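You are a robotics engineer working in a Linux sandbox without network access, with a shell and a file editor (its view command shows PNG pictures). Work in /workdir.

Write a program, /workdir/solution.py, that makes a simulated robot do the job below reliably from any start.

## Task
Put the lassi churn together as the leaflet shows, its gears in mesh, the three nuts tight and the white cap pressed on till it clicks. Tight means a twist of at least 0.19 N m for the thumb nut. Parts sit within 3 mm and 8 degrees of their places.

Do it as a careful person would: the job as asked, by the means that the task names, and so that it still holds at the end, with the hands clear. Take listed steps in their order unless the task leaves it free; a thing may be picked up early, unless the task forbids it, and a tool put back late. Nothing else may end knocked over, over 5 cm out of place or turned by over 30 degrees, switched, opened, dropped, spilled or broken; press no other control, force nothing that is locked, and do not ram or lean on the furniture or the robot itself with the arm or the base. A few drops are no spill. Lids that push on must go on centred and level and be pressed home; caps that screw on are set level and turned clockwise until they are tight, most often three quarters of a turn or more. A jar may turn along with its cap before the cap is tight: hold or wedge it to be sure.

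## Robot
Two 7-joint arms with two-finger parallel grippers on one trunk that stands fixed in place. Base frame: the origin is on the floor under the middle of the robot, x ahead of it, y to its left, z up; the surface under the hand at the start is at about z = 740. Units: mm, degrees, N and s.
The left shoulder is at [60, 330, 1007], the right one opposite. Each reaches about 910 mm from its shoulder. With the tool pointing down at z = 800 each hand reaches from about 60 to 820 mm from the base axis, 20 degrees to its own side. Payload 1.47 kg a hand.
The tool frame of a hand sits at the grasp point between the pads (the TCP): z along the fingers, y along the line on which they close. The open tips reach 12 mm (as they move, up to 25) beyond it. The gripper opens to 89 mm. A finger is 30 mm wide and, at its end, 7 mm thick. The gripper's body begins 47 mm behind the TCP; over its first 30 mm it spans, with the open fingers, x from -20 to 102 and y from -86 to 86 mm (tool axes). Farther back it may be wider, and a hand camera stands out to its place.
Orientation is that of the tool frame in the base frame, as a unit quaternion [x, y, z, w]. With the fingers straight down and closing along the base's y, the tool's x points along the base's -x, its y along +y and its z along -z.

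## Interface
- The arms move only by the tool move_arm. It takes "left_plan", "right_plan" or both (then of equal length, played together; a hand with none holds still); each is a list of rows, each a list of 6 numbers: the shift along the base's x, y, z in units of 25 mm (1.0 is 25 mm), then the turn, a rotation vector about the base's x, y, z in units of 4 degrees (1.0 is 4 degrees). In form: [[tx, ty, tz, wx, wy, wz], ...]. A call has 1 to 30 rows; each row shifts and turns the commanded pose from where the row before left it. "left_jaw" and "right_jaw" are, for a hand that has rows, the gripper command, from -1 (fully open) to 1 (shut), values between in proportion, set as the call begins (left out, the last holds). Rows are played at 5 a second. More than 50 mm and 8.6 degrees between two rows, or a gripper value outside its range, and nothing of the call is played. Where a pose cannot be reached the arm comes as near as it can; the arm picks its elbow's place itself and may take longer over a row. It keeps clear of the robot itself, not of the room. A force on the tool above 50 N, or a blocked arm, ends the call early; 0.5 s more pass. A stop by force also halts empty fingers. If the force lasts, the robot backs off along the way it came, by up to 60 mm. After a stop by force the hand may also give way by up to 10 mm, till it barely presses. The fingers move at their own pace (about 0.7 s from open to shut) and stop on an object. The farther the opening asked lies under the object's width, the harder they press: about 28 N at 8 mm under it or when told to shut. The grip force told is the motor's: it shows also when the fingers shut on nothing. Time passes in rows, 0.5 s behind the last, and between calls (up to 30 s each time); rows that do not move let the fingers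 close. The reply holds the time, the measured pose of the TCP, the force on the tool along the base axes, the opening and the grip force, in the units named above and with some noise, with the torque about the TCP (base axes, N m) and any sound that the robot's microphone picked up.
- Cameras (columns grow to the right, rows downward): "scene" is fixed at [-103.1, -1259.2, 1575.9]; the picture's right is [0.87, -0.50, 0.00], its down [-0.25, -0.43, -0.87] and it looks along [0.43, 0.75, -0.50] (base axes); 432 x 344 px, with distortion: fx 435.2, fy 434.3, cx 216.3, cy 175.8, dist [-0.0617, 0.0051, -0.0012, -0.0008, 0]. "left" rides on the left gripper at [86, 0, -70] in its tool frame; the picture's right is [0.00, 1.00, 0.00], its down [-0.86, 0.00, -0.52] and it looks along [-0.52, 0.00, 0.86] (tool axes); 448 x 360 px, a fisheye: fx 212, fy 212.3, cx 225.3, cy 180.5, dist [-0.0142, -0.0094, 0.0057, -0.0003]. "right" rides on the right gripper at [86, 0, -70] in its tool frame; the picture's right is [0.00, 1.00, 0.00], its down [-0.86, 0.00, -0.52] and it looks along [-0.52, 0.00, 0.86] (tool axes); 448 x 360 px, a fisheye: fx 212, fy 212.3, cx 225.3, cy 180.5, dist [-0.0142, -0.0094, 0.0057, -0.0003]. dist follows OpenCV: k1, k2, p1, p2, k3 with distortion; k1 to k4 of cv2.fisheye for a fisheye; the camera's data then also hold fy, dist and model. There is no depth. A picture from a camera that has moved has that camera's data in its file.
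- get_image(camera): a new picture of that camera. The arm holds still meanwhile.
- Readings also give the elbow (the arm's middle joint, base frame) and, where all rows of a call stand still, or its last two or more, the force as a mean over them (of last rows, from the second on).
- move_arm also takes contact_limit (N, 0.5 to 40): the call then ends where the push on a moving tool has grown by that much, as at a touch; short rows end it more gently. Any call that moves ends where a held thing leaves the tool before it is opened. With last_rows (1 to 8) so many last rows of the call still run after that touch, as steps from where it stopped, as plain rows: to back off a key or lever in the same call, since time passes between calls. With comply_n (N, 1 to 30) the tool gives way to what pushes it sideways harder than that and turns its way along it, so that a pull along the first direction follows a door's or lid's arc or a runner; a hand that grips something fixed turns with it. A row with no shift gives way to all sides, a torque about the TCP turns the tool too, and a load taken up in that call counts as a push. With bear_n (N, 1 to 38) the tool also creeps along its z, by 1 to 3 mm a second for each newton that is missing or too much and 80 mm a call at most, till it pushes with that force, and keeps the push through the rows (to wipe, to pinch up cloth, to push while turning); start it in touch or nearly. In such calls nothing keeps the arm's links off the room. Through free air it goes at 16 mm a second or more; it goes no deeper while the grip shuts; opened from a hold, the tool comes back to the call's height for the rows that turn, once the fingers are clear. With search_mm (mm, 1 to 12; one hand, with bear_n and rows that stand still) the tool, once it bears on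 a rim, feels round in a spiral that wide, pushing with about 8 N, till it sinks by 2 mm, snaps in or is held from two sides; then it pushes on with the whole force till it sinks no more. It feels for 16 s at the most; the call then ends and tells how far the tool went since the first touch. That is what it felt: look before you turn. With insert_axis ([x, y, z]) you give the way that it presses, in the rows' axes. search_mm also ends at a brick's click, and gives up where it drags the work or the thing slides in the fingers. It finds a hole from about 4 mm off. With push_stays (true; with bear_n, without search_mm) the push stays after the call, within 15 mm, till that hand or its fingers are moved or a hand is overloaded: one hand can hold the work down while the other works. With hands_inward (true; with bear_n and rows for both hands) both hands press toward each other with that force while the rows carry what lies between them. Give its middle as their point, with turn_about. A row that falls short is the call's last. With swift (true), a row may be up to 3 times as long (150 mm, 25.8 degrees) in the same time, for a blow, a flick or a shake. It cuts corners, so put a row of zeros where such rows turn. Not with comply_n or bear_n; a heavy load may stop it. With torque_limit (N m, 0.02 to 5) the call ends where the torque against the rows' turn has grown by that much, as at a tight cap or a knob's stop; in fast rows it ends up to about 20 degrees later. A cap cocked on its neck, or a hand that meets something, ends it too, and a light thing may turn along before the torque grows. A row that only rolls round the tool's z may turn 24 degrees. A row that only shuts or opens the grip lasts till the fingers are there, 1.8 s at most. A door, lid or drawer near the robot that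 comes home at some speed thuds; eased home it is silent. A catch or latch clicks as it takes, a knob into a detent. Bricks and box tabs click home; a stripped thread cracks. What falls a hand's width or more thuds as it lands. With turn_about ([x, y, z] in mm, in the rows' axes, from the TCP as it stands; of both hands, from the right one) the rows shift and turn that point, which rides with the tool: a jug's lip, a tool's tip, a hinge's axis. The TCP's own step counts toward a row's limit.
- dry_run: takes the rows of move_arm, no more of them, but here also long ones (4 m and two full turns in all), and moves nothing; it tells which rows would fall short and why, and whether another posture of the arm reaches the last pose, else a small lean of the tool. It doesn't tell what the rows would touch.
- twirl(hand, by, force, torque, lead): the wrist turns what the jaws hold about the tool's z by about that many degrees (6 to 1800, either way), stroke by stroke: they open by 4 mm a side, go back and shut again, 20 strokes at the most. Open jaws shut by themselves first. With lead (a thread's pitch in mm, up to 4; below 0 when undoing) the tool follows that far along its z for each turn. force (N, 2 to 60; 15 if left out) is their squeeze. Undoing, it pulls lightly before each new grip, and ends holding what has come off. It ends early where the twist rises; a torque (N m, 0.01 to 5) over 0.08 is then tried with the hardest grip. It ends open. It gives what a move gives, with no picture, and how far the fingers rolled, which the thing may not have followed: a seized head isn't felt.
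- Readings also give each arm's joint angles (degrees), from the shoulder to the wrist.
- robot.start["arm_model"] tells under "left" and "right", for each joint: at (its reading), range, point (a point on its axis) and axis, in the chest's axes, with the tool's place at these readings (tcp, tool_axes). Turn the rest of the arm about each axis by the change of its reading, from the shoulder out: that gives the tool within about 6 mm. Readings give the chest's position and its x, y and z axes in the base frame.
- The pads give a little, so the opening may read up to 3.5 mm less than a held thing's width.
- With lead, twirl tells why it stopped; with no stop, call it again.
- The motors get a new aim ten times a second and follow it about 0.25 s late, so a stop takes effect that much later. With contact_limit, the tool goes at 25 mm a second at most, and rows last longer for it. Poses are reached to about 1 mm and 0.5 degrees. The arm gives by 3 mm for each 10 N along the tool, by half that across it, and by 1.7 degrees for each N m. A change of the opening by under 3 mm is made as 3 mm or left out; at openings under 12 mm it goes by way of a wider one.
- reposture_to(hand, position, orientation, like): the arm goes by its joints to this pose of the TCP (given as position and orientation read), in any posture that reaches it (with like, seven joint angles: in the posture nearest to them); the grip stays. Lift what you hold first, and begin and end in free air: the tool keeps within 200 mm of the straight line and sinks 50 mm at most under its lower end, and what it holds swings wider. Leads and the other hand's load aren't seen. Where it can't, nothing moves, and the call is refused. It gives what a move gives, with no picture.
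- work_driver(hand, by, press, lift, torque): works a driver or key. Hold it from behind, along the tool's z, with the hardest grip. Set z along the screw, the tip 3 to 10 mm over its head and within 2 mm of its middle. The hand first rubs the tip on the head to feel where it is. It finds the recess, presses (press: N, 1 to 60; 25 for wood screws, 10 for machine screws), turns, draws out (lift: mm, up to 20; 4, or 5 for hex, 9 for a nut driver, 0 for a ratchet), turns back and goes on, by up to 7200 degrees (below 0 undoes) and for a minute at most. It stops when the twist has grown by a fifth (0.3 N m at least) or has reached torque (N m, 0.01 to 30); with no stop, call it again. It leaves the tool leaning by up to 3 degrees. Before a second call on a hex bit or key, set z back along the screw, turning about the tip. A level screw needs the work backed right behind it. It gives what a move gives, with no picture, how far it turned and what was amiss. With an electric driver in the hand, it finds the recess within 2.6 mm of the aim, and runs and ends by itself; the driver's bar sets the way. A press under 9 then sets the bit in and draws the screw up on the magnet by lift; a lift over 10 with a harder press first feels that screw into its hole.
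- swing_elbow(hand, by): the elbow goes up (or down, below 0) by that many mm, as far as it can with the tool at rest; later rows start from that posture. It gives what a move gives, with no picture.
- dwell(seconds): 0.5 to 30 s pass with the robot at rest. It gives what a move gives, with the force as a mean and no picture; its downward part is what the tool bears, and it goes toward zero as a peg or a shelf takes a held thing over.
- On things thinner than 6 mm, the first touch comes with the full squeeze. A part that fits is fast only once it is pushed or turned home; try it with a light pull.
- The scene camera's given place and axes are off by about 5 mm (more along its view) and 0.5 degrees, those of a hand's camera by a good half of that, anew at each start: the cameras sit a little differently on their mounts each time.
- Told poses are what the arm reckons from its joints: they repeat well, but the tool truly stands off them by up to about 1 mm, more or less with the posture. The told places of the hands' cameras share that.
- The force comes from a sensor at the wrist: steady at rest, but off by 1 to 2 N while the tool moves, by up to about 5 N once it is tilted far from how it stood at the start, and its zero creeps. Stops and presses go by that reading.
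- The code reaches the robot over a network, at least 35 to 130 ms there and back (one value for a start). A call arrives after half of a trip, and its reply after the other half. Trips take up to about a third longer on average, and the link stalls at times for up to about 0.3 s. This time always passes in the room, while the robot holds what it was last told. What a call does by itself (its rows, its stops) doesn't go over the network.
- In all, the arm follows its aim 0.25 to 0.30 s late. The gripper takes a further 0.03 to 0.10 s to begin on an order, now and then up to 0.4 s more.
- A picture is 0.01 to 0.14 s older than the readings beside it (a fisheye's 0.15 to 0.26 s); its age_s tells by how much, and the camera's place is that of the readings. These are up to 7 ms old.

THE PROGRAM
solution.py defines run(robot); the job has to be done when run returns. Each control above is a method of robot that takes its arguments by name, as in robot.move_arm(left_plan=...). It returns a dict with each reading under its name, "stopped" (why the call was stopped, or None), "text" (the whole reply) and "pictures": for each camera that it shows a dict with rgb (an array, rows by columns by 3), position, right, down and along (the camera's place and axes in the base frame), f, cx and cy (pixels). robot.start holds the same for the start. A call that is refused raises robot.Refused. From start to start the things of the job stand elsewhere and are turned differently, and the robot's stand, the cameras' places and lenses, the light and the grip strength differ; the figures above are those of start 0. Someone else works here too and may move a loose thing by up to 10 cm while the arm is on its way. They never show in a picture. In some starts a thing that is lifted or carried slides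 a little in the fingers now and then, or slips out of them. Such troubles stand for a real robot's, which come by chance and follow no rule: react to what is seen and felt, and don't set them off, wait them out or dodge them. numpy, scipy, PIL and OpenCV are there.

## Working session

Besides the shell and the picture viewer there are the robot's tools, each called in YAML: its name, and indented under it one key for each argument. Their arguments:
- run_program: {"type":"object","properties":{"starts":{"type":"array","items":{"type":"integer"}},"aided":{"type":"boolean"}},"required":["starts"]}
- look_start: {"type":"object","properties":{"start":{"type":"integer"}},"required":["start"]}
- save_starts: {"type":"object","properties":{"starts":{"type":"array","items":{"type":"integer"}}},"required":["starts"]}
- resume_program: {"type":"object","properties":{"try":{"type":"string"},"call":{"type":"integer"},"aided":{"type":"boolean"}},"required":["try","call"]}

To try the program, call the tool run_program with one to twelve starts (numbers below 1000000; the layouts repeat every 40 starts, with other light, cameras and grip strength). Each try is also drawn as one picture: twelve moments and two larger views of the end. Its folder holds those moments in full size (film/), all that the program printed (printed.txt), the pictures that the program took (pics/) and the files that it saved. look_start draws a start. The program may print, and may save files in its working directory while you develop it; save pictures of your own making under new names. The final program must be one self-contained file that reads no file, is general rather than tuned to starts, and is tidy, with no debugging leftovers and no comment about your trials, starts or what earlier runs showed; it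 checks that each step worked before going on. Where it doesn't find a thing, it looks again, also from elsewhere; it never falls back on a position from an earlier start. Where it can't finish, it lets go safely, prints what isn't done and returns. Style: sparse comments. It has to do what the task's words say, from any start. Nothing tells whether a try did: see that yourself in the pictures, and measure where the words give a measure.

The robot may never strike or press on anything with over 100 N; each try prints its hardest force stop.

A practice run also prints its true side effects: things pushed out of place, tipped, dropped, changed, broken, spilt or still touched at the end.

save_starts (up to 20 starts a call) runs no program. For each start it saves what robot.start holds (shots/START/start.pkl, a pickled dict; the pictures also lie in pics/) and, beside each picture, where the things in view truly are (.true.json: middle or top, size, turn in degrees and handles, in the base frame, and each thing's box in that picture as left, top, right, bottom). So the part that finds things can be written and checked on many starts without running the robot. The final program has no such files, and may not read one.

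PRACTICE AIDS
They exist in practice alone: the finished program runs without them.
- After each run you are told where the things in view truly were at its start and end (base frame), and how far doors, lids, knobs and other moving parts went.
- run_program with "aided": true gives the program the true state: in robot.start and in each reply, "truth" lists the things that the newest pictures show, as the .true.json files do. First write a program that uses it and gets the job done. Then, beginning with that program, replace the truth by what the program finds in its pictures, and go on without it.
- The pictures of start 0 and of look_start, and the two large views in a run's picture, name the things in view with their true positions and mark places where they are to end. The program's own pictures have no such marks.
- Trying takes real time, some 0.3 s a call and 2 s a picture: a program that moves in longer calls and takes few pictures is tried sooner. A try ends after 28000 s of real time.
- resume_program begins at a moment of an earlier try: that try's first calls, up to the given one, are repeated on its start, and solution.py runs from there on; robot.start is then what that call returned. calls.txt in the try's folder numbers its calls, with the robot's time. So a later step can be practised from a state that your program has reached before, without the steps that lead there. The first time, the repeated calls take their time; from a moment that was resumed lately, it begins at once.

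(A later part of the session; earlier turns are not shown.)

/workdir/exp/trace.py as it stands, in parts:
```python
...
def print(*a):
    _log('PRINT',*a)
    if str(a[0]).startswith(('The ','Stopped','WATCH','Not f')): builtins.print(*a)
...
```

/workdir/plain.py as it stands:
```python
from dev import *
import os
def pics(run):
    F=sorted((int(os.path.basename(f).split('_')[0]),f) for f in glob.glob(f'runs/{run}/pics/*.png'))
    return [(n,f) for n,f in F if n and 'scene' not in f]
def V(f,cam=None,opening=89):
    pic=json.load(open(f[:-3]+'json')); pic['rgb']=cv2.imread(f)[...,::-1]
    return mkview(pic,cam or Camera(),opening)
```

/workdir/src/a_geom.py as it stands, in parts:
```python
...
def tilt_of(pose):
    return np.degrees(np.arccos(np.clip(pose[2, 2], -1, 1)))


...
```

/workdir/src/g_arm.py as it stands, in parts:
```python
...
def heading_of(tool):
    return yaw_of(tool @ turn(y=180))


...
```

```bash
cd /workdir && cat src/h_grip.py; cat exp/trace.py | head -90; cat tf.sh
```

```text
# ---------------------------------------------------------------- planning grips and paths

QUARTERS, ANY_WAY = np.arange(0, 360, 90.0), np.arange(0, 360, 15.0)


class Hold:
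    """A stretch along a part's axis that the fingers can close on, and the headings and pitches at which they can."""

    def __init__(self, width, z0, z1, at=(0, 0), headings=ANY_WAY, worth=0.0, pitch=180, fitting_pitch=5):
        self.width, self.length, self.middle = width, z1 - z0, shift(*at[:2], (z0 + z1) / 2)
        self.headings, self.worth, self.pitch, self.fitting_pitch = headings, worth, pitch, fitting_pitch

    @classmethod
    def by_faces(cls, height, diameter):
        hold = cls(height, 0, diameter, headings=(0, 180), worth=-8, fitting_pitch=-1)
        hold.middle = shift(z=height / 2) @ turn(x=90)
        return hold

    def poses(self, fitting):
        """Tool poses in the part's frame at which the pads cover enough of the stretch, and their merits."""
        limit = self.fitting_pitch if fitting else self.pitch
        depths = np.arange(-2, self.length / 2 + 0.1, 0.5) if fitting else np.arange(-4, self.length / 2 + 6, 1.5)
        offsets = [0] if limit <= 30 else [0, -4, 4, -8, 8, -11, 11, -14, 14]
        pitch, depth, offset = (a.ravel() for a in np.meshgrid(np.arange(-limit, limit + 1, 5), depths, offsets))
        along = np.linspace(-0.5, 0.5, 41)[:, None] * self.length
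        covered = (abs(along * np.sin(np.radians(pitch)) + offset) < 14.5) & (-along * np.cos(np.radians(pitch)) < depth)
        cover = covered.mean(axis=0) * self.length
        keep = cover > min(5.5 if fitting else 3.5, 0.65 * self.length)
        merits = np.minimum(cover, 8 + 0.3 * cover) + self.worth - (0.3 if fitting else 0.02) * abs(pitch) - 0.15 * abs(offset)
        poses = np.array([pointing(0, p) @ shift(o, 0, d - tip_reach(self.width))
                          for p, d, o in zip(pitch[keep], depth[keep], offset[keep])]).reshape(-1, 4, 4)
        poses = np.vstack([self.middle @ turn(z=heading) @ poses for heading in self.headings])
        return poses, np.tile(merits[keep], len(self.headings))


HOLDS = {
    'pot': [Hold(4, 68, RIM, polar(way, 80), (way - 90, way + 90), fitting_pitch=30) for way in ANY_WAY if abs(wrap(way, 180)) > 25],
    'shaft': [Hold(8, 78, 98, headings=QUARTERS, fitting_pitch=55), Hold(8, 62, 82, headings=QUARTERS, worth=-1, fitting_pitch=55),
              Hold(8, 32, 52, headings=QUARTERS, worth=2, fitting_pitch=-1)],
    'star': [Hold(39, 1, 13, headings=QUARTERS + 45, worth=5, pitch=0, fitting_pitch=0), Hold(58, 1, 13, headings=QUARTERS)]
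    + [Hold(26.5, 0, 14, headings=QUARTERS + 45, worth=-4, fitting_pitch=-1)]
    + [Hold(6.4, 1, 13, polar(way, 24), (way, way + 180), worth=-2, fitting_pitch=-1) for way in QUARTERS],
    'sleeve': [Hold(22, 0, 16), Hold.by_faces(16, 22)],
    'deck': [Hold(30.6, 0, 14, SPOUT, (120 + off, 300 + off), worth=-0.1 * abs(off), fitting_pitch=25) for off in range(-45, 46, 15)],
    'small gear': [Hold(19, 9, 14), Hold(34.6, 0, 9, headings=np.arange(0, 360, 36), worth=-1)],
    'middle gear': [Hold(19, 9, 14), Hold(40.4, 0, 9, headings=np.arange(15, 360, 30), worth=-1)],
    'large gear': [Hold(16, 12, 30)],
    'spacer': [Hold(16, 0, 16), Hold.by_faces(16, 16)],
    'cover': [Hold(27.5, 4, 16, headings=(180 + off,), worth=-0.03 * abs(off), fitting_pitch=20) for off in range(-180, 180, 15)],
    'nut': [Hold(24.5, 4, 14, fitting_pitch=0)],
    'crank': [Hold(21, 0, 12, headings=(0,), worth=2, fitting_pitch=10), Hold(21, 0, 12, headings=(180,), fitting_pitch=10),
              Hold(19, 16, 38, KNOB, worth=-3, fitting_pitch=-1)],
    'cap': [Hold(17.8, 0, 15, fitting_pitch=0)],
}
# The tilt from which a part that is let go falls upright.
LEAN = {'star': 25, 'sleeve': 30, 'spacer': 24, 'cap': 24, 'nut': 18, 'small gear': 25, 'middle gear': 25, 'large gear': 15, 'crank': 8}


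def skin(boxes, pitch):
    points = []
    for low, high in boxes:
        grid = np.array(list(itertools.product(*[np.linspace(a, b, 2 + int((b - a) / pitch)) for a, b in zip(low, high)])))
        points.append(grid[box_distance(grid, low, high) > -0.01])
    return np.vstack(points)


@functools.cache
def hand_points(opening, coarse=False):
    return skin(finger_boxes(opening), 400 if coarse else 6), skin(body_boxes(opening), 400 if coarse else 13)


class Room:
    """Tells how far the hand stays above the things on the bench."""

    def __init__(self, bench, without=()):
        self.chart, self.heights, self.grown = bench.fine_chart, bench.heights(bench.fine_chart, without), {}

    def gap(self, tools, points, margin):
        if margin not in self.grown:
            kernel = cv2.getStructuringElement(cv2.MORPH_ELLIPSE if margin < 10 else cv2.MORPH_RECT, (2 * margin + 1,) * 2)
            self.grown[margin] = cv2.dilate(self.heights, kernel)
        if tools.ndim > 2 and len(tools) * len(points) > 2e5:
            return np.concatenate([self.gap(half, points, margin) for half in np.array_split(tools, 2)])
        points = apply_each(tools, points)
        return (points[..., 2] - self.chart.at(self.grown[margin], points)).min(axis=-1)

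    def hand_gap(self, tools, opening, margin=2, held=None):
        fingers, body = hand_points(round(opening))
        if held:
            fingers = np.r_[fingers, apply(held.pose, held.shape.cloud)]
        return np.minimum(self.gap(tools, fingers, margin), self.gap(tools, body, max(margin, min(2 * margin, 8))) - 3)


class Grip:
    """A way to take a part. In the part's frame, the tool closes at `approach` and then holds it at `hold`."""

    def __init__(self, approach, hold, width, opening):
        self.approach, self.hold, self.width, self.opening = approach, hold, width, opening


def withdrawn(tools, way):
    """Tool poses drawn back along the steepest line between the pads."""
    tools = tools.copy()
    tools[..., :3, 3] += way * unit(UP - tools[..., :3, 1] * tools[..., 2:3, 1])
    return tools


def letting_go(part, holds, width):
    """For each hold the part's best pose, over level ground at height 0, in which to let go of it, and its merit."""
    limit, closing = LEAN.get(part.kind, 0), holds[:, :3, 1]
    leans = [(lean, -3 * (lean / (limit + 1)) ** 2) for lean in np.unique(np.linspace(-limit, limit, 9))] * (part.kind != 'shaft')
    if tilt_of(part.pose) > 100:
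        lying = (75, 90, 105, 120) if part.kind == 'cap' else (75, 90)
        leans += [(sense * lean, -12 - 0.006 * (lean - 90) ** 2) for lean in lying for sense in (1, -1)]
    choices = [(Rotation.from_rotvec(lean * closing, degrees=True).as_matrix(), worth) for lean, worth in leans]
    fingers, body = hand_points(round(width), True)
    poses, merits = [], []
    for attitude, worth in choices + [(part.pose[:3, :3], -25)]:
        pose = np.tile(np.eye(4), (len(holds), 1, 1))
        pose[:, :3, :3] = attitude
        rise = (pose @ holds)[:, 2]
        part_low = (pose[:, 2, :3] @ part.shape.hull.T).min(axis=1)
        hand_low = rise[:, 3] + np.minimum((rise[:, :3] @ fingers.T).min(axis=1) - 1.5, (rise[:, :3] @ body.T).min(axis=1) - 6)
        drop, steepness = np.maximum(part_low - hand_low, 0), -rise[:, 2]
        pose[:, 2, 3] = drop - part_low
        poses.append(pose)
        merits.append(worth - 0.8 * drop - 4 * (1 - steepness) - 100 * ((drop > 4) | (steepness < 0.45)))
    best = np.argmax(merits, axis=0), np.arange(len(holds))
    return np.array(poses)[best], np.array(merits)[best]


def grips(part, room, arm, fitting):
    """Yields the grips by which an arm can take a part where it lies, roughly the best first.

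    Where there is no room to meet a part squarely, the fingers come askew and turn it as they close.
    """
    for skew in [0] if fitting or part.shape.radius > 60 else [0, 12, -12, 24, -24, 36, -36, 48, -48]:
        rows = []
        for hold in HOLDS[part.kind]:
            poses, merits = hold.poses(fitting)
            pivot = inverse(part.pose) @ shift(*(part.pose @ hold.middle)[:3, 3])
            tools = part.pose @ pivot @ turn(z=skew) @ inverse(pivot) @ poses
            keep = (tools[:, 2, 2] < -0.45) & arm.may_reach(tools)
            keep[keep] = room.gap(tools[keep], np.vstack(hand_points(round(hold.width), True)), 2) > 1
            poses, tools = poses[keep], tools[keep]
            merits = merits[keep] - 4 * (1 + tools[:, 2, 2]) + 0.8 * tools[:, :3, 0] @ arm.aim[:3, 0]
            if len(poses) and not fitting:
                merits += letting_go(part, poses, hold.width)[1]
            rows += [(merit, hold.width, pose, tool) for merit, pose, tool in zip(merits, poses, tools) if merit > -60]
        rows.sort(key=lambda row: -row[0])
        for first in range(0, len(rows), 700):
            for grip in clear_grips(part, room, rows[first:first + 700], abs(skew) // 4):
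                tool = part.pose @ grip.approach
                if arm.reaches(tool, shift(z=28) @ tool):
                    yield grip


def clear_grips(part, room, rows, extra):
    """Of rows (merit, width, hold, tool), the grips that leave room for the open fingers, the best first."""
    found, back, sweep = [], inverse(part.pose), [(0, 1.0)]
    if part.kind == 'crank':  # the fingers' edges pass close by its bar
        sweep += [(way, 1.2) for way in range(0, 20, 3)]
    for width in {row[1] for row in rows}:
        merits, _, poses, tools = (np.array(column) for column in zip(*[row for row in rows if row[1] == width]))
        fingers, keep = hand_points(round(width + extra + 5))[0] + UP, np.ones(len(tools), bool)
        for way, breadth in sweep:
            points = apply_each(back @ withdrawn(tools[keep], way), fingers * [breadth, 1, 1])
            keep[keep] = ~part.shape.contains(points).any(axis=1)
        keep[keep] = room.hand_gap(tools[keep], width) > 1
        merits, poses, tools = merits[keep], poses[keep], tools[keep]
        wide, snug = (np.minimum(*[room.hand_gap(at, width + extra + spare, margin) for at in (tools, withdrawn(tools, 20))]) > 0.5
                      for spare, margin in ((16, 4), (8, 2)))
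        merits = merits + 1.6 * np.minimum(room.hand_gap(tools, width), 2.5) + 3 * wide
        found += [(merits[k], Grip(back @ tools[k], poses[k], width, width + extra + 8 + 8 * wide[k])) for k in np.flatnonzero(snug)]
    return [grip for _, grip in sorted(found, key=lambda entry: -entry[0])]


def plan_fitting(part, room, arm, seats, entry, slack):
    """A grip, and the seat that it serves; the hand may stay `slack` short of the seat and comes down from `entry` above."""
    tried = set()
    for grip in itertools.islice(grips(part, room, arm, True), 500):
        tools = np.array(seats) @ grip.hold
        fresh = [k for k, tool in enumerate(tools) if (tool.round(1) + 0.0).tobytes() not in tried]
        tried.update((tools[k].round(1) + 0.0).tobytes() for k in fresh)
        snug, roomy, full = (room.hand_gap(shift(z=short) @ tools[fresh], grip.width + 9, margin) > 0.5
                             for short, margin in ((slack, 2), (slack, 4), (0, 4)))
        merits = 2 * roomy + 2 * full + 0.5 * tools[fresh, :3, 0] @ (part.pose @ grip.hold)[:3, 0]
        for k in np.argsort(-merits):
            tool = tools[fresh[k]]
            if snug[k] and arm.posture(tool, 30) is not None and arm.reaches(shift(z=entry + 15) @ tool):
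                return grip, seats[fresh[k]]
    return None


def plan_setting_down(part, room, arm, grip, spots, suits=lambda goal: True):
    """The pose in which to let go of a part, so that it comes to stand on one of these spots."""
    pose = letting_go(part, grip.hold[None], grip.width)[0][0]
    straight = heading_of(part.pose @ grip.hold) - heading_of(pose @ grip.hold)
    for spot in spots:
        for yaw in sorted(range(-180, 180, 20), key=abs):
            goal = shift(*spot) @ turn(z=straight + yaw) @ pose
            tool = goal @ grip.hold
            flat = abs(room.chart.at(room.heights, apply(goal, part.shape.cloud)) - spot[2]).max() < 1
            if flat and room.hand_gap(tool, grip.width + 20, 8) > 0.5 and arm.reaches(tool, shift(z=40) @ tool) and suits(goal):
                return goal
    return None


def raised(arm, tool, z):
    """A pose over this one at height z at least, drawn toward the shoulder as far as its reach demands."""
    rise = max(z - tool[2, 3], 0)
    for inward in np.arange(0, rise + 1, 6):
        pose = shift(*polar(bearing(arm.shoulder - tool[:3, 3]), inward) + rise * UP) @ tool
        joints = arm.posture(pose, roll_room=1)
        if joints is not None:
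            return pose, joints
    return None


def plan_route(room, arm, goal, openings, floor):
    """Poses that lead over everything to above a goal, no lower than `floor`, along a straight line of the joints."""
    for z in np.arange(max(floor, min(arm.aim[2, 3], goal[2, 3])), 1100, 15):
        ends = raised(arm, arm.aim, z), raised(arm, goal, z)
        if None in ends:
            continue
        (first, start), (last, end) = ends
        count = int(abs(end - start).max() / 7 + np.linalg.norm((last - first)[:3, 3]) / 60) + 2
        route = [first] + [arm.forward(joints)[0] for joints in np.linspace(start, end, count)[1:-1]] + [last]
        if all(room.hand_gap(np.array(route), opening, 16, arm.held).min() > 14 for opening in openings):
            return route
    raise Mishap(f'the {arm.side} arm finds no way')



# ---- dev tracing (never in the final program)
import builtins,pickle,time,traceback
np.set_printoptions(precision=1,suppress=True,linewidth=200)
_S=dict(t=0,n=0,truth={},depth=0,views=[],t0=time.time(),job=None)
def _log(*a):
    with open('trace.txt','a') as f: builtins.print(f"{_S['n']:4d} {_S['t']:5.0f} "+' '*_S['depth'],*a,file=f)
def print(*a):
    _log('PRINT',*a)
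    if str(a[0]).startswith(('The ','Stopped','WATCH','Not f')): builtins.print(*a)
def _p(p): return f"{p[:3,3]} y{yaw_of(p):.1f} t{tilt_of(p):.1f}"
def _h(p): return f"{p[:3,3]} h{heading_of(p):.0f} t{180-tilt_of(p):.0f}"
_KIND=lambda n:{'gear deck':'deck','gear cover':'cover'}.get(n,n if n.endswith('gear') else n.split()[-1])
def _err(kind,pose):
    m=SHAPES[kind].middle.copy()
    if kind=='deck': m[2]=10
    m=apply(pose,m); c=[t for t in _S['truth'] if _KIND(t['name'])==kind]
    if not c: return ''
    t=min(c,key=lambda t:np.linalg.norm(m-t['centre']))
    return f" ERR{m-t['centre']} y{wrap(yaw_of(pose)-t['yaw'],min(PERIOD[kind],90) if kind in TEETH else PERIOD.get(kind,1e-3)):.1f} T{t['tilt']}"
class _Robot:
    def __init__(s,r): s.r=r; s.start=r.start; s.Refused=r.Refused
    def __getattr__(s,name):
        def call(**k):
            try: o=getattr(s.r,name)(**k)
            except s.Refused as e: _log('REFUSED',name,e); raise
            _S['o']=o if 'time_s' in o and name!='get_image' else _S.get('o'); _S['n']+=1; _S['t']=o.get('time_s',_S['t'])
            if name=='get_image' and 'truth' in o: _S['truth']=o['truth']
            x=' | '.join(l for l in o['text'].split('\n') if l.strip() and not l.startswith(('left_','right_','chest','time_s','left joints','right joints','stops so far')))
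            x=x.replace('the force on the tool changed by as much as was asked','touch').replace("; the commanded pose now lies on the row's line, as far along as the tool got",'').replace('; the commanded pose is now the measured one','')
            if x and name!='get_image' and not x.endswith('hand): touch') or 'heard' in x: _log('  >',name,{a:b for a,b in k.items() if not a.endswith('plan') and name!='reposture_to'},x[:300])
            return o
        return call
def _wrap(cls,name,before=None,after=None):
    g=globals() if cls is None else None; f=g[name] if g else getattr(cls,name)
    def w(*a,**k):
        if before and (x:=before(*a,**k)): _log(name,x)
        _S['depth']+=1
        try: r=f(*a,**k)
        finally: _S['depth']-=1
        if after: _log(name,'=>',after(r,*a,**k))
        return r
    if g: g[name]=w
    else: setattr(cls,name,w)
_read=Arm.read
def _read2(s,r):
    s.force=np.array(r[s.side+'_contact_force']); return _read(s,r)
Arm.read=_read2
_look=Arm.look
def _look2(s):
    v=_look(s); v.n=_S['n']; _S['views'].append((v.n,s.side,v.hand,v.opening,v.held and (v.held.kind,v.held.pose))); return v
Arm.look=_look2
_ns=lambda vs:[getattr(v,'n',0) for v in vs]
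_F=[]
def _fit(kind,pose,views): _F.append((_S['n'],kind,pose,_ns(views),bool(views) and np.allclose(views[0].hand,np.eye(4)))); return ''
def _save():
    j=_S['job']; pickle.dump(dict(views=_S['views'],fits=_F,cams={a.side:(a.camera.mount,a.camera.cast) for a in j.arms},states=_S.get('states')),open('dbg.pkl','wb'))
def _state(s,kind):
    b=s.bench; pk=lambda L:[(p.kind,p.pose,p.sure) for p in L]
    _S.setdefault('states',[]).append(dict(n=_S['n'],kind=kind,loose=pk(b.loose),built=pk(b.built),boards=pk(b.boards),front=b.front,leaflet=b.leaflet,clutter=np.packbits(b.clutter),aims=[a.aim for a in s.arms])); _save(); return f"{kind} real {time.time()-_S['t0']:.0f}"
_wrap(Assembler,'see_through',lambda s,k:'======== '+_state(s,k))
_wrap(Assembler,'slide_pot',lambda s,*a:(s.strain(s.bench.pot.pose),a),lambda r,s,*a:_p(s.bench.pot.pose))
_wrap(Assembler,'fish_out',lambda s,p:p.kind,lambda r,s,p:[p.kind for p in s.bench.built])
_wrap(None,'find_shaft',None,lambda r,v,*a:f"{_ns(v)[:2]} {_p(r[0])} s{r[1]:.2f}{_err('shaft',r[0])}")
_wrap(None,'find_fallen',None,lambda r,p,v,*a:f"{p.kind} {_ns(v)[:2]} {_p(r[0])} s{r[1]:.2f}{_err(p.kind,r[0])}{_fit(p.kind,r[0],v[:2])}")
_wrap(Arm,'bar',lambda a,t:f'PRINT BAR {a.side} goal {_h(t)} pose {_h(a.pose)} joints {a.joints} want {a.posture(t)} stopped {a.stopped}')
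_wrap(Worker,'survey',lambda s:'',lambda r,s:[(p.kind,p.middle[:2].round().tolist()) for p in s.bench.loose])
_wrap(Worker,'begin',lambda s:_S.update(job=s),lambda r,s:[(p.kind,p.middle[:2].round().tolist()) for p in s.bench.built+s.bench.loose])
_wrap(Worker,'locate',None,lambda r,s,k:_state(s,k))
_wrap(Worker,'take',lambda s,a,p,g:f"{a.side} {p.kind} {_h(p.pose@g.approach)} skew {between(p.pose@g.hold,p.pose@g.approach)[5]:.0f} hold {_h(g.hold)} w{g.width} o{g.opening}",lambda r,s,a,p,g:f"w{a.opening} F{a.force} grip {_S['o'][a.side+'_grip_force']}")
_wrap(Worker,'set_down',lambda s,a,g:_p(g)+' tool '+_h(g@a.grip.hold))
_wrap(Worker,'lower',None,lambda r,s,a,*x,**k:f"{r:.1f} at {_h(a.pose)} F{a.force}")
_wrap(Assembler,'insert',lambda s,a,seat:f"{_p(seat)} mouth {s.mouth(a.held.kind)[:2]} off {(a.pose-a.aim)[:3,3]}",lambda r,*a:r)
_wrap(Assembler,'prove_tight',None,lambda r,s,a,w,t:f"{r} {t:.3f} {_h(a.pose)}")
_wrap(Assembler,'measure_held',lambda s,a,v:_S.update(hp=a.held.pose) or '',lambda r,s,a,v:f"d{between(_S['hp'],a.held.pose)}"+_err(a.held.kind,v[-1].hand@a.held.pose)+_fit(a.held.kind,v[-1].hand@a.held.pose,v[-1:]))
_wrap(None,'find_plate',None,lambda r,k,c,v,*a:f"{k} {_p(r[0])} s{r[1]:.2f}")
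_wrap(Assembler,'confirm',lambda s,a,p:'')
_roll=Arm.roll
def _roll2(a,angle,**k):
    r=_roll(a,angle,**k)
    if angle>0: _log(f"roll {angle:.0f} {_h(a.pose)} F{a.force} w{a.opening}")
    return r
Arm.roll=_roll2
_wrap(None,'recognise',None,lambda r,k,v,*a:f"{k} {_ns(v)} {_p(r[0])} s{r[1]:.2f}{_err(k,r[0])}{_fit(k,r[0],v)}")
def _rf(r,p,v,*a,**k):
    held=np.allclose(v[0].hand,np.eye(4)); w=_S['views'][-1][2]@r[0] if held else r[0]
    return f"{'HELD '*held}{p.kind} {_ns(v)} d{between(p.pose,r[0])} s{r[1]:.2f}"+(f" ov{max(overlap(p.kind,r[0],x) for x in v):.2f}" if p.kind in PATCH and not held else '')+_err(p.kind,w)+_fit(p.kind,r[0],v)
_wrap(None,'refit',None,_rf)
_untraced=run
T () 
{ 
    awk -v a=$2 -v b=$3 '$1>=a && $1<=b' runs/037_start$1/trace.txt | sed -E 's/ +/ /g' | cut -c1-${4:-170}
}
```

```bash
cd /workdir && for d in runs/031_start* runs/035_start* runs/037_start*; do [ -f $d/trace.txt ] || continue; echo "== $d: $(awk '/======== star/{exit} /======== shaft/{f=1} f' $d/trace.txt | awk '/insert \[/{g=1} g' | grep -E "lower =>|refit => shaft|PRINT" | sed -E 's/ +/ /g; s/^ [0-9]+ [0-9]+ //' | tr '\n' '|' | cut -c1-260)"; done; echo; for d in runs/031_start* runs/035_start* runs/037_start*; do awk '/======== sleeve/{exit} /======== star/{f=1} f' $d/trace.txt | grep -E "refit => shaft" | head -1 | sed -E 's/ +/ /g; s/^ [0-9]+ [0-9]+ //' ; done
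```

```text
== runs/031_start176: lower => -0.4 at [574.5 12.9 849.9] h80 t1 F[ 0.1 0.1 -0.4]|refit => shaft [76] d[ 1.2 0.4 -0. 0.2 -0.4 0.6] s0.55|
== runs/031_start179: lower => 1.1 at [508.8 109.3 847.6] h161 t0 F[-0.7 -0.6 3.6]|refit => shaft [76] d[ 0.7 0.6 -0. 0.5 -0.2 -0.2] s0.67|
== runs/031_start180: lower => 0.4 at [587.5 31. 847.2] h-177 t5 F[-0.6 -0.4 1.9]|refit => shaft [103] d[ 0.2 0.2 -0. 0.4 0.6 0.4] s0.60|
== runs/031_start182: lower => 12.3 at [510.3 122.6 870.7] h98 t5 F[-0.2 0. 0.2]|lower => -0.4 at [510.6 126.5 858. ] h98 t5 F[ 0.2 -0.4 -0.4]|refit => shaft [165] d[ 0.4 -0. -0. 0.2 0.2 -0.1] s0.50|
== runs/031_start183: lower => 0.8 at [564.5 47.4 847.4] h88 t0 F[-0.1 -0.8 2. ]|refit => shaft [76] d[ 0.1 -0.3 -0. 0.5 0.2 -0.2] s0.61|
== runs/031_start187: lower => 0.4 at [503.6 128.5 846.9] h-88 t0 F[-0.4 -0.4 1.5]|refit => shaft [99] d[-0.4 -0.2 -0. -0.6 0.4 -0.1] s0.48|
== runs/031_start188: lower => 0.8 at [614.6 -39.1 847.5] h89 t0 F[-0.8 -0.5 3.1]|refit => shaft [76] d[-0.1 -0.2 -0. -0. 0.1 0.2] s0.58|
== runs/031_start189: lower => -0.9 at [563.7 128.4 850. ] h178 t8 F[-0.4 -0.6 0.2]|refit => shaft [112] d[ 0.9 0. -0. 0.4 -0.6 0.5] s0.34|
== runs/031_start190: lower => 1.1 at [553.4 12.2 848.5] h88 t0 F[-0.4 0. 2.3]|refit => shaft [76] d[ 0.1 0.4 -0. 0.4 -0.1 0.2] s0.60|
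== runs/031_start191: lower => 0.7 at [558.3 55.3 847.2] h95 t0 F[-0.5 0.1 2.3]|refit => shaft [76] d[ 0.2 0.5 -0. 0.2 0.2 -0.7] s0.60|
== runs/035_start178: lower => 0.2 at [561.7 125.7 848.9] h-177 t15 F[-0.6 -0.3 1.6]|refit => shaft [103] d[ 0.1 0.2 0. 0.2 -0.2 -0.8] s0.57|
== runs/035_start184: lower => 1.2 at [602.2 -41.2 848.2] h180 t0 F[-0.3 0.2 1.7]|refit => shaft [100] d[ 0.7 0.1 -0. 0.2 -0.4 0.4] s0.57|
== runs/035_start185: lower => 1.8 at [609.8 -5.7 848. ] h178 t0 F[-0.6 -0.4 2.6]|refit => shaft [128] d[ 0.2 0.2 -0. 0.6 -0.8 -0.2] s0.52|
== runs/035_start186: lower => 0.7 at [569.6 60.1 847. ] h-176 t5 F[-0.2 -0.1 2.7]|refit => shaft [129] d[ 0.2 1.2 -0. 0.5 0.1 0.3] s0.36|
== runs/035_start194: lower => 0.7 at [631.6 7.4 847.4] h79 t0 F[0.3 0.8 1.3]|refit => shaft [76] d[ 1. 0.7 -0. 0.7 -0.3 -0.3] s0.56|
== runs/035_start196: lower => 1.3 at [577.2 46.6 848.1] h91 t0 F[-0.4 -0.3 2.4]|refit => shaft [102] d[ 0.5 -0.1 -0. -0.1 -0.3 0.3] s0.63|
== runs/035_start199: lower => 1.2 at [558. 54.5 848.2] h112 t0 F[-0.8 -0.8 3.2]|refit => shaft [76] d[ 0.8 -0.7 -0. -0.4 -0.7 0.5] s0.65|
== runs/035_start202: lower => 0.7 at [556.4 54.7 847.4] h85 t0 F[ 0. -0.2 2.1]|refit => shaft [76] d[ 0.2 0.3 -0. 0.3 0. -0.2] s0.63|
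== runs/035_start205: lower => 1.7 at [597.2 19.5 848.4] h93 t0 F[-0.7 -0.7 2.9]|refit => shaft [103] d[ 0.9 0.6 -0. 0.1 -0.5 0.2] s0.66|
== runs/035_start213: lower => 1.4 at [542.6 58.5 847.9] h92 t0 F[-0.4 0.4 3.1]|refit => shaft [76] d[ 0.5 0.9 -0. 0.2 -0.2 0.6] s0.68|
== runs/037_start200: lower => 0.5 at [530.7 -45.1 847.5] h85 t0 F[0.6 0.1 2.7]|refit => shaft [75] d[ 1.1 0.2 -0. 0.5 -0.2 0.4] s0.51|
== runs/037_start203: lower => 1.3 at [546.5 78.3 848.3] h89 t0 F[0.4 0.6 3.1]|refit => shaft [102] d[ 1.1 0.5 -0. 0.2 -0.3 0.2] s0.64|
== runs/037_start204: lower => 1.5 at [575.2 46.6 848.4] h-179 t5 F[-1.8 -0.8 4.8]|refit => shaft [129] d[ 0.3 0.3 0. -0.2 -0.5 -0.1] s0.44|
== runs/037_start207: lower => 0.4 at [593.4 33. 847.3] h88 t0 F[-0.4 -0.1 1.9]|refit => shaft [112] d[ 0.6 0.2 -0. 0.3 0.1 -0.5] s0.61|
== runs/037_start210: lower => 1.0 at [510.9 120. 848.1] h90 t0 F[-0.9 -0.1 2.1]|refit => shaft [138] d[ 0.5 -0.3 -0. -0.3 -0.3 0.1] s0.62|
== runs/037_start212: lower => 0.9 at [495.7 -2.7 847.8] h86 t0 F[-0.2 0.1 2.4]|refit => shaft [76] d[ 1. 0.2 -0. -0.1 -0.4 0.1] s0.66|
== runs/037_start215: lower => 0.5 at [606. 5.5 847.1] h88 t0 F[-0.1 -0.2 2.1]|refit => shaft [103] d[ 0.4 0.2 -0. 0.3 0.1 -0.4] s0.64|
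== runs/037_start221: lower => -0.6 at [610.4 73.4 848.2] h178 t20 F[-0.5 0.3 -0.4]|refit => shaft [110] d[ 0.9 0.4 -0. 0.3 -0.2 0.6] s0.51|
== runs/037_start233: lower => 0.5 at [502.5 64.7 847.5] h114 t0 F[-0.2 -0.7 1.4]|refit => shaft [76] d[ 0.7 0.2 -0. 0.2 -0.3 -0.4] s0.69|
== runs/037_start237: lower => 0.6 at [498.6 70. 847.2] h103 t0 F[ 0.1 -0.2 2.1]|refit => shaft [76] d[ 0.9 0.4 -0. 0.6 -0.3 -0.4] s0.63|

refit => shaft [101, 104] d[ 0.7 0.4 -0. 0.6 -0.3 1.7] s0.58
refit => shaft [100, 103] d[ 1.1 0. -0. 0. -0.3 -1.3] s0.60
refit => shaft [153, 156] d[ 0.2 0.2 -0. 0.2 0.2 -1.2] s0.65
refit => shaft [189, 192] d[-0.3 -0.1 -0. 0.3 0.1 0.7] s0.58
refit => shaft [100, 103] d[ 0.7 0. -0. 0.4 0.2 0.9] s0.59
refit => shaft [125, 128] d[ 0.5 -0.2 -0. 0.5 -0.2 0.3] s0.48
refit => shaft [100, 103] d[ 0.7 -0.5 -0. 0. 0.2 1.1] s0.59
refit => shaft [158, 161] d[-0.3 -0.4 0. 0.4 -0.4 -0.7] s0.49
refit => shaft [100, 103] d[-0.3 0.2 -0. -0. 0.2 2.3] s0.60
refit => shaft [101, 104] d[ 0.2 -1.2 -0. 0. -0.4 -1.2] s0.49
refit => shaft [152, 155] d[ 0.3 -0.1 0. 0.1 0.2 -0.8] s0.57
refit => shaft [148, 151] d[ 0.4 -0.2 -0. -0.1 -0.2 2. ] s0.53
refit => shaft [153, 156] d[-0.1 0. -0. 0.8 0.1 0.3] s0.56
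refit => shaft [176, 179] d[-0.4 0.7 -0. 0.4 0.1 0.1] s0.53
refit => shaft [125, 128] d[ 0.4 0.6 -0. 0.6 -0.3 -1.7] s0.54
refit => shaft [149, 152] d[ 0. 0.3 0. 0.3 -0.2 -2.1] s0.59
refit => shaft [101, 104] d[-0.4 0.1 -0. 0.3 -0.3 -1.7] s0.54
refit => shaft [102, 105] d[-0.3 -0.3 -0. 0.1 0.4 2. ] s0.62
refit => shaft [152, 155] d[ 0.7 -0.2 -0. 0.3 -0. -1.4] s0.53
refit => shaft [100, 103] d[ 0.6 0.4 0. 0.3 -0.5 -0.2] s0.60
refit => shaft [108, 111] d[ 0.5 0.5 -0. 0.5 -0.3 1.1] s0.50
refit => shaft [126, 129] d[ 0.4 -0.2 0. 0.5 -0.5 -1.8] s0.63
refit => shaft [155, 158] d[-0. 0.5 0. 0.2 -0.2 0.4] s0.58
refit => shaft [138, 141] d[ 0.2 -0.6 0. -0.3 0.3 0.8] s0.55
refit => shaft [163, 166] d[-0.1 0.4 0. 0.8 0.5 0.7] s0.52
refit => shaft [100, 103] d[ 0.3 0.2 -0. 0.4 -0.3 -1.3] s0.60
refit => shaft [149, 152] d[ 0.1 0.1 -0. 0.2 0.1 1.2] s0.63
refit => shaft [134, 137] d[-0.3 0.5 -0. -0. 0.6 0.5] s0.58
refit => shaft [100, 103] d[-0.6 0.3 -0. 0.4 0.3 0.4] s0.62
refit => shaft [102, 105] d[ 0.7 -0.6 0. -0.2 0.2 -1.3] s0.47
```

```bash
cd /workdir && python - <<'E'
from plain import *
for s,c in ((273,(503,64)),(206,(493,138)),(201,(613,-33)),(208,(550,-42)),(209,(618,-30)),(211,(543,88)),(214,(541,12)),(217,(602,54)),(232,(597,-2)),(238,(593,-17))):
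    F=pics(f'038_start{s}'); out=[]
    for n,f in F[12:40]:
        v=V(f)
        if np.linalg.norm(v.hand[:2,3]-c)<40 : out.append(f"{n}:{(v.hand[:3,3]-[*c,0]).round(1)} h{heading_of(v.hand):.0f} t{180-tilt_of(v.hand):.0f}")
    print(s,*out[:3],sep=' | ')
E
sed -n 64,80p runs/038_start273/calls.txt; cat src/g_arm.py
```

```text
273 | 78:[ -0.1  -0.5 885. ] h114 t0 | 92:[ -0.6   3.4 893.2] h114 t7 | 120:[-26.6  10.7 886.9] h159 t0
206 | 53:[ -0.7   0.1 911.6] h-90 t0 | 63:[ -3.4   8.1 860.1] h-74 t0 | 79:[  0.  -29.7 911.6] h-90 t0
201 | 79:[  0.   -1.  885.6] h108 t0 | 92:[ -0.1  -0.3 871.2] h108 t0 | 150:[-27.   13.5 886.8] h152 t0
208 | 83:[ -0.4  -0.8 884.9] h88 t0 | 91:[ -0.5  -0.9 870.4] h87 t0 | 123:[-21.1  22.7 887. ] h133 t0
209 | 79:[  4.   28.1 884.6] h81 t0 | 92:[ -0.6  -2.2 870. ] h81 t0 | 134:[  0.2  -2.  821. ] h171 t5
211 | 54:[-28.6  -2.  911.8] h-90 t0 | 64:[-19.7 -16.4 858.9] h-56 t0 | 77:[ 19.8 -19.4 911.3] h-45 t0
214 | 78:[ -1.9   1.6 885.5] h94 t0 | 91:[ -2.1  -1.3 873.9] h94 t2 | 121:[-22.8  19.8 890.6] h139 t0
217 | 52:[ 15.5 -16.3 911.1] h-90 t0 | 79:[-20.6  20.3 911.5] h135 t0 | 110:[  0.3  -1.9 885.3] h102 t0
232 | 103:[ -1.1  -0.5 884.8] h91 t0 | 116:[ -0.5  -0.4 870.3] h90 t0 | 144:[-22.9  20.4 887.2] h135 t0
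238 | 81:[ -4.7  -2.6 885.9] h-180 t0 | 90:[ -4.2  -0.1 871.6] h179 t0 | 117:[-20.  -21.7 888.5] h-134 t0
64 116.9 s move_arm
65 116.9 s get_image
66 119.2 s move_arm
67 120.5 s move_arm
68 121.3 s move_arm
69 121.6 s get_image
70 125.1 s move_arm
71 126.6 s move_arm
72 129.9 s move_arm
73 131.3 s move_arm
74 133.0 s move_arm
75 134.2 s move_arm
76 135.0 s move_arm
77 135.1 s get_image
78 139.1 s move_arm
79 140.0 s reposture_to
80 142.0 s move_arm
# ---------------------------------------------------------------- the arms

WRIST = np.array([0, 0, -247.0])


class Mishap(Exception):
    """A step did not work out; it may be tried again."""


class Slip(Mishap):
    """The part has left the fingers."""


class HeldUp(Mishap):
    """The arm has not got to a pose."""


def pointing(heading, pitch=0.0):
    """Tool orientation with the fingers down and the camera looking along the heading; pitch lowers the camera."""
    return turn(z=heading) @ turn(y=180 - pitch)


def heading_of(tool):
    return yaw_of(tool @ turn(y=180))


class Arm:
    def __init__(self, robot, side):
        self.robot, self.side = robot, side
        self.camera = Camera()
        model = robot.start['arm_model'][side]
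        chest = shift(*robot.start['chest position'])
        chest[:3, :3] = Rotation.from_matrix(np.transpose(robot.start['chest axes'])).as_matrix()
        self.pivots, self.axes = apply(chest, model['point']), unit(np.array(model['axis']) @ chest[:3, :3].T)
        self.model_joints, self.limits = np.array(model['at']), np.array(model['range'])
        self.model_tool = chest @ shift(*model['tcp'])
        self.model_tool[:3, :3] = chest[:3, :3] @ Rotation.from_matrix(np.transpose(model['tool_axes'])).as_matrix()
        self.shoulder = self.pivots[1]
        self.clicked = False
        self.read(robot.start)
        self.aim = self.pose
        self.held = None  # a part whose pose is given in the tool's frame
        self.grip = self.origin = None  # how and where it was taken
        self.clarity = 0.0  # how well it showed in the fingers then
        self.barred = []  # tool poses that it has failed to get to, or to take a part at
        self.failed_at = np.eye(4)
        self.sight = View(robot.start['pictures'][side], self.camera, self.pose, self.opening)
        outside = np.sign(self.shoulder[1])
        self.rest = shift(330, 520 * outside, 1020) @ pointing(-90 * outside)

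    def read(self, reply):
        side = self.side
        self.pose = shift(*reply[side + '_position'])
        self.pose[:3, :3] = Rotation.from_quat(reply[side + '_orientation']).as_matrix()
        self.opening, self.joints = reply[side + '_gripper_width'], np.array(reply[side + '_joint angles'])
        self.clicked |= any(sound in reply['text'] for sound in ('snap', 'click'))
        self.stopped = reply['stopped']
        return self.stopped

    def forward(self, joints):
        """Tool pose, and each joint's pivot and axis, at these joint angles."""
        chain, pivots, axes = np.eye(4), [], []
        for pivot, axis, angle in zip(self.pivots, self.axes, joints - self.model_joints):
            pivots.append(apply(chain, pivot))
            axes.append(chain[:3, :3] @ axis)
            link = turn(*axis * angle)
            link[:3, 3] = pivot - link[:3, :3] @ pivot
            chain = chain @ link
        return chain @ self.model_tool, np.array(pivots), np.array(axes)

    def may_reach(self, tools):
        """Whether the wrist would be within the arm's length, and clear of the other arm's base."""
        wrists = apply_each(tools, WRIST[None])[..., 0, :]
        clear = np.linalg.norm(wrists[..., :2] - self.shoulder[:2] * [1, -1], axis=-1) > 250
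        return clear & (np.linalg.norm(wrists - self.shoulder, axis=-1) < 735)

    def posture(self, tool, roll_room=12.0):
        """Elbow-up joint angles for a tool pose; None if they are near a limit, a stretched arm or a flipped wrist."""
        if not self.may_reach(tool):
            return None
        outward = bearing(apply(tool, WRIST) - self.shoulder)
        sense = np.sign(self.axes[0, 2])
        joints = np.array([sense * outward, 25, 0, 100, 0, 55, sense * (180 - (heading_of(tool) - outward) % 360)])
        for _ in range(16):
            reached, pivots, axes = self.forward(joints)
            error = between(reached, tool) / [5, 5, 5, 1, 1, 1]
            if np.linalg.norm(error) < 0.1:
                joints[6] = wrap(joints[6])
                easy = 20 < joints[3] < 171 and 14 < joints[5] < 160 and abs(joints[4]) < 120
                return joints if easy and abs(joints[6]) < self.limits[6, 1] - roll_room else None
            slopes = np.r_[np.radians(np.cross(axes, reached[:3, 3] - pivots).T) / 5, axes.T]
            slopes[:, 2] = 0
            step = slopes.T @ np.linalg.solve(slopes @ slopes.T + 1e-4 * np.eye(6), error)
            joints = joints + step * min(1, 25 / abs(step).max())
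        return None

    def reaches(self, *tools):
        if any(np.linalg.norm(between(tool, other)) < 32 for tool in tools for other in self.barred):
            return False
        return all(self.posture(tool) is not None for tool in tools)

    def bar(self, tool):
        self.barred = self.barred[-3:] + [tool]

    def play(self, steps, opening=None, **options):
        """Runs rows given in mm and degrees; tells why they were stopped, if they were."""
        order = {self.side + '_plan': (np.array(steps, float) / [25, 25, 25, 4, 4, 4]).tolist()}
        if opening is not None:
            order[self.side + '_jaw'] = float(np.clip(1 - opening / 44.5, -1, 1))
        start = self.aim
        self.read(self.robot.move_arm(**order, **options))
        for step in steps:
            self.aim = nudged(self.aim, np.array(step, float))
        if 'bear_n' in options or self.stopped and 'contact_limit' not in options:
            self.aim = self.pose
        elif self.stopped:
            way = between(start, self.aim)
            self.aim = nudged(start, way * (between(start, self.pose) @ way) / (way @ way + 1e-9))
        return self.stopped

    def move(self, *goals, pace=30.0, spin=8.0, rest=0, **options):
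        """Goes straight from pose to pose, `pace` mm and `spin` degrees a row at most."""
        steps = []
        for way in map(between, (self.aim, *goals), goals):
            count = int(np.ceil(max(np.linalg.norm(way[:3]) / pace, np.linalg.norm(way[3:]) / spin) - 1e-3))
            steps += [way / max(count, 1)] * count
        steps += [np.zeros(6)] * max(rest, not steps)
        for first in range(0, len(steps), 30):
            if self.play(steps[first:first + 30], **options):
                break
        return self.stopped

    def rise(self, height, **options):
        return self.move(shift(z=height) @ self.aim, **options)

    def roll(self, angle, spin=23.5, **options):
        """Turns the hand about its own axis; with the fingers down, a positive angle is clockwise."""
        count = int(abs(angle) // spin) + 1
        return self.play([np.r_[0, 0, 0, self.aim[:3, 2] * angle / count]] * count, **options)

    def roll_room(self):
        """The least and the greatest angle by which the hand can roll."""
        sense = np.sign(self.axes[6] @ self.model_tool[:3, 2])
        return np.sort(sense * (self.limits[6] - self.joints[6])) + [18, -18]

    def swing(self, goal):
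        """Goes to a pose by the joints, ending elbow up."""
        joints = self.posture(goal, roll_room=3)
        if joints is None:
            raise Mishap(f'the {self.side} arm cannot reach {goal[:3, 3].round()}')
        try:
            self.read(self.robot.reposture_to(hand=self.side, position=goal[:3, 3].tolist(), like=joints.tolist(),
                                              orientation=Rotation.from_matrix(goal[:3, :3]).as_quat().tolist()))
        except self.robot.Refused:
            return self.move(goal)
        self.aim = self.pose if self.stopped else goal
        return self.stopped

    def back_off(self):
        """Rises a little, and takes aim anew from where the tool really is."""
        self.aim = self.pose
        self.rise(25, pace=10)
        self.swing(shift(z=5) @ self.pose)

    def set_fingers(self, opening):
        self.play(np.zeros((4, 6)), opening)

    def look(self):
        self.play(np.zeros((1, 6)))
        picture = self.robot.get_image(camera=self.side)['pictures'][self.side]
        return View(picture, self.camera, self.pose, self.opening, self.held)
```

```bash
cd /workdir && cp solution.py solution_038.py && cat > solution.py <<'E'
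def run(robot):
    t=robot.start['text']
    print('\n'.join(l for l in t.split('\n') if not l.startswith(('left_','chest'))))
    robot.get_image(camera='right')
E
sed -n 88,112p runs/038_start206/calls.txt; python - <<'E'
from plain import *
for s,c,ns in ((273,(503,64),(65,71,78,83,92)),(206,(493,138),(105,111,116,125)),(214,(541,12),range(60,95))):
    for n,f in pics(f'038_start{s}'):
        if n in ns:
            v=V(f); print(s,n,f"{(v.hand[:3,3]-[*c,0]).round(1)} h{heading_of(v.hand):.0f} t{180-tilt_of(v.hand):.1f}", v.hand[:3,2].round(3))
E
```

```text
88 160.7 s move_arm
89 161.6 s reposture_to
90 163.0 s move_arm
91 163.8 s move_arm
92 163.9 s get_image
93 166.6 s move_arm
94 167.8 s move_arm
95 168.8 s move_arm
96 168.8 s get_image
97 172.7 s move_arm
98 174.1 s move_arm
99 177.3 s move_arm
100 178.7 s move_arm
101 180.3 s move_arm
102 181.6 s move_arm
103 182.4 s move_arm
104 182.5 s get_image
105 186.3 s move_arm
106 187.2 s reposture_to
107 189.2 s move_arm
108 190.7 s move_arm
109 191.5 s move_arm
110 191.6 s get_image
111 193.4 s move_arm
112 194.3 s move_arm
273 65 [ 151.5 -197.   880.8] h91 t0.3 [ 0.01 -0.   -1.  ]
273 71 [ 151.6 -196.5  854.3] h91 t0.3 [ 0.01 -0.   -1.  ]
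273 78 [ -0.1  -0.5 885. ] h114 t0.1 [ 0. -0. -1.]
273 83 [-134.3    4.4  884.9] h114 t0.1 [ 0. -0. -1.]
273 92 [ -0.6   3.4 893.2] h114 t6.5 [ 0.05 -0.1  -0.99]
206 111 [ -0.6  31.5 885.2] h92 t0.3 [ 0. -0. -1.]
206 116 [-119.6   -2.3  884.5] h92 t0.3 [ 0. -0. -1.]
206 125 [ -0.5   2.4 893.6] h93 t5.6 [ 0.   -0.1  -0.99]
214 65 [  67.8 -181.5  881.3] h92 t0.4 [ 0.    0.01 -1.  ]
214 71 [  68.1 -181.3  854.6] h93 t0.4 [ 0.01  0.01 -1.  ]
214 78 [ -1.9   1.6 885.5] h94 t0.1 [ 0.  0. -1.]
214 83 [-122.3   -7.5  885.5] h94 t0.1 [ 0.  0. -1.]
214 91 [ -2.1  -1.3 873.9] h94 t1.5 [-0.    0.03 -1.  ]
```

resume_program:
  try: "038_start273"
  call: 72

```text
start 273: the program ran to its end; ended at 130 s after 1 calls; force stops 0; side effects: churn shaft is still touched; picture: runs/039_start273/film.png
truly, at the start (base frame, mm): churn pot middle [503.0, 64.0, 788.0], turned 24.0 degrees; whisk shaft middle [654.0, -133.0, 801.0], turned -90.0 degrees; whisk star middle [695.0, -240.0, 757.0], turned -99.0 degrees; whisk star middle [721.0, -345.0, 752.0], turned -56.0 degrees; whisk sleeve middle [358.0, -231.0, 750.0], turned -80.0 degrees; gear deck middle [604.0, 343.0, 772.0], turned -91.0 degrees; small gear middle [600.0, -149.0, 757.0], turned -120.0 degrees; middle gear middle [372.0, -161.0, 754.0], turned -154.0 degrees; large gear middle [534.0, -355.0, 776.0], turned 143.0 degrees; cover spacer middle [553.0, -208.0, 758.0], turned -93.0 degrees; cover spacer middle [462.0, -284.0, 758.0], turned 93.0 degrees; cover spacer middle [574.0, -264.0, 758.0], turned 99.0 degrees; gear cover middle [367.0, 463.0, 758.0], turned -33.0 degrees; churn crank middle [407.0, 272.0, 769.0], turned -48.0 degrees; thumb nut middle [415.0, -275.0, 757.0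], turned -112.0 degrees; thumb nut middle [414.0, -321.0, 757.0], turned 169.0 degrees
truly, at the end (base frame, mm): churn pot middle [503.0, 64.0, 789.0], turned 24.0 degrees; whisk shaft middle [505.0, 62.0, 816.0], turned -66.0 degrees; whisk star middle [695.0, -240.0, 757.0], turned -99.0 degrees; whisk star middle [721.0, -345.0, 752.0], turned -56.0 degrees; whisk sleeve middle [358.0, -231.0, 750.0], turned -80.0 degrees; gear deck middle [604.0, 343.0, 772.0], turned -91.0 degrees; small gear middle [600.0, -149.0, 757.0], turned -120.0 degrees; middle gear middle [372.0, -161.0, 754.0], turned -154.0 degrees; large gear middle [534.0, -355.0, 776.0], turned 143.0 degrees; cover spacer middle [553.0, -208.0, 758.0], turned -93.0 degrees; cover spacer middle [462.0, -284.0, 758.0], turned 93.0 degrees; cover spacer middle [574.0, -264.0, 758.0], turned 99.0 degrees; gear cover middle [367.0, 463.0, 758.0], turned -33.0 degrees; churn crank middle [407.0, 272.0, 769.0], turned -48.0 degrees; thumb nut middle [415.0, -275.0, 757.0], turned -112.0 degrees; thumb nut middle [414.0, -321.0, 757.0], turned 169.0 degrees
time_s: 129.9
right_position: [502.5, 67.4, 868.6]
right_orientation: [0.839, -0.541, 0.048, 0.028]
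right_contact_force: [0.1, -0.3, 0.5]
right_moment: [0.05, 0.02, 0.01]
right_gripper_width: 8.2
right_grip_force: 26.1
right_joint angles: [42.8, 30.7, 1.5, 91.2, -7.9, 60.3, 113.9]
right_elbow: [202.1, -197.1, 1232.0]
right joints allow a turn about the tool's z of: [70.0, -310.0]
stopped in row 13 (right hand): the force on the tool changed by as much as was asked; the commanded pose now lies on the row's line, as far along as the tool got
```

resume_program:
  try: "038_start273"
  call: 73

```text
start 273: the program ran to its end; ended at 131 s after 1 calls; force stops 0; side effects: churn shaft is still touched; picture: runs/040_start273/film.png
truly, at the start (base frame, mm): churn pot middle [503.0, 64.0, 788.0], turned 24.0 degrees; whisk shaft middle [654.0, -133.0, 801.0], turned -90.0 degrees; whisk star middle [695.0, -240.0, 757.0], turned -99.0 degrees; whisk star middle [721.0, -345.0, 752.0], turned -56.0 degrees; whisk sleeve middle [358.0, -231.0, 750.0], turned -80.0 degrees; gear deck middle [604.0, 343.0, 772.0], turned -91.0 degrees; small gear middle [600.0, -149.0, 757.0], turned -120.0 degrees; middle gear middle [372.0, -161.0, 754.0], turned -154.0 degrees; large gear middle [534.0, -355.0, 776.0], turned 143.0 degrees; cover spacer middle [553.0, -208.0, 758.0], turned -93.0 degrees; cover spacer middle [462.0, -284.0, 758.0], turned 93.0 degrees; cover spacer middle [574.0, -264.0, 758.0], turned 99.0 degrees; gear cover middle [367.0, 463.0, 758.0], turned -33.0 degrees; churn crank middle [407.0, 272.0, 769.0], turned -48.0 degrees; thumb nut middle [415.0, -275.0, 757.0], turned -112.0 degrees; thumb nut middle [414.0, -321.0, 757.0], turned 169.0 degrees
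truly, at the end (base frame, mm): churn pot middle [503.0, 64.0, 789.0], turned 24.0 degrees; whisk shaft middle [505.0, 63.0, 816.0], turned -66.0 degrees; whisk star middle [695.0, -240.0, 757.0], turned -99.0 degrees; whisk star middle [721.0, -345.0, 752.0], turned -56.0 degrees; whisk sleeve middle [358.0, -231.0, 750.0], turned -80.0 degrees; gear deck middle [604.0, 343.0, 772.0], turned -91.0 degrees; small gear middle [600.0, -149.0, 757.0], turned -120.0 degrees; middle gear middle [372.0, -161.0, 754.0], turned -154.0 degrees; large gear middle [534.0, -355.0, 776.0], turned 143.0 degrees; cover spacer middle [553.0, -208.0, 758.0], turned -93.0 degrees; cover spacer middle [462.0, -284.0, 758.0], turned 93.0 degrees; cover spacer middle [574.0, -264.0, 758.0], turned 99.0 degrees; gear cover middle [367.0, 463.0, 758.0], turned -33.0 degrees; churn crank middle [407.0, 272.0, 769.0], turned -48.0 degrees; thumb nut middle [415.0, -275.0, 757.0], turned -112.0 degrees; thumb nut middle [414.0, -321.0, 757.0], turned 169.0 degrees
time_s: 131.3
right_position: [502.8, 68.0, 868.6]
right_orientation: [0.839, -0.541, 0.048, 0.028]
right_contact_force: [0.3, -0.3, 0.5]
right_moment: [0.04, 0.01, 0.01]
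right_gripper_width: 8.2
right_grip_force: 26.1
right_joint angles: [42.9, 30.9, 1.4, 90.9, -7.9, 60.4, 113.9]
right_elbow: [202.1, -196.1, 1232.0]
right joints allow a turn about the tool's z of: [70.0, -310.0]
stopped in row 4 (right hand): the force on the tool changed by as much as was asked; the commanded pose now lies on the row's line, as far along as the tool got
```

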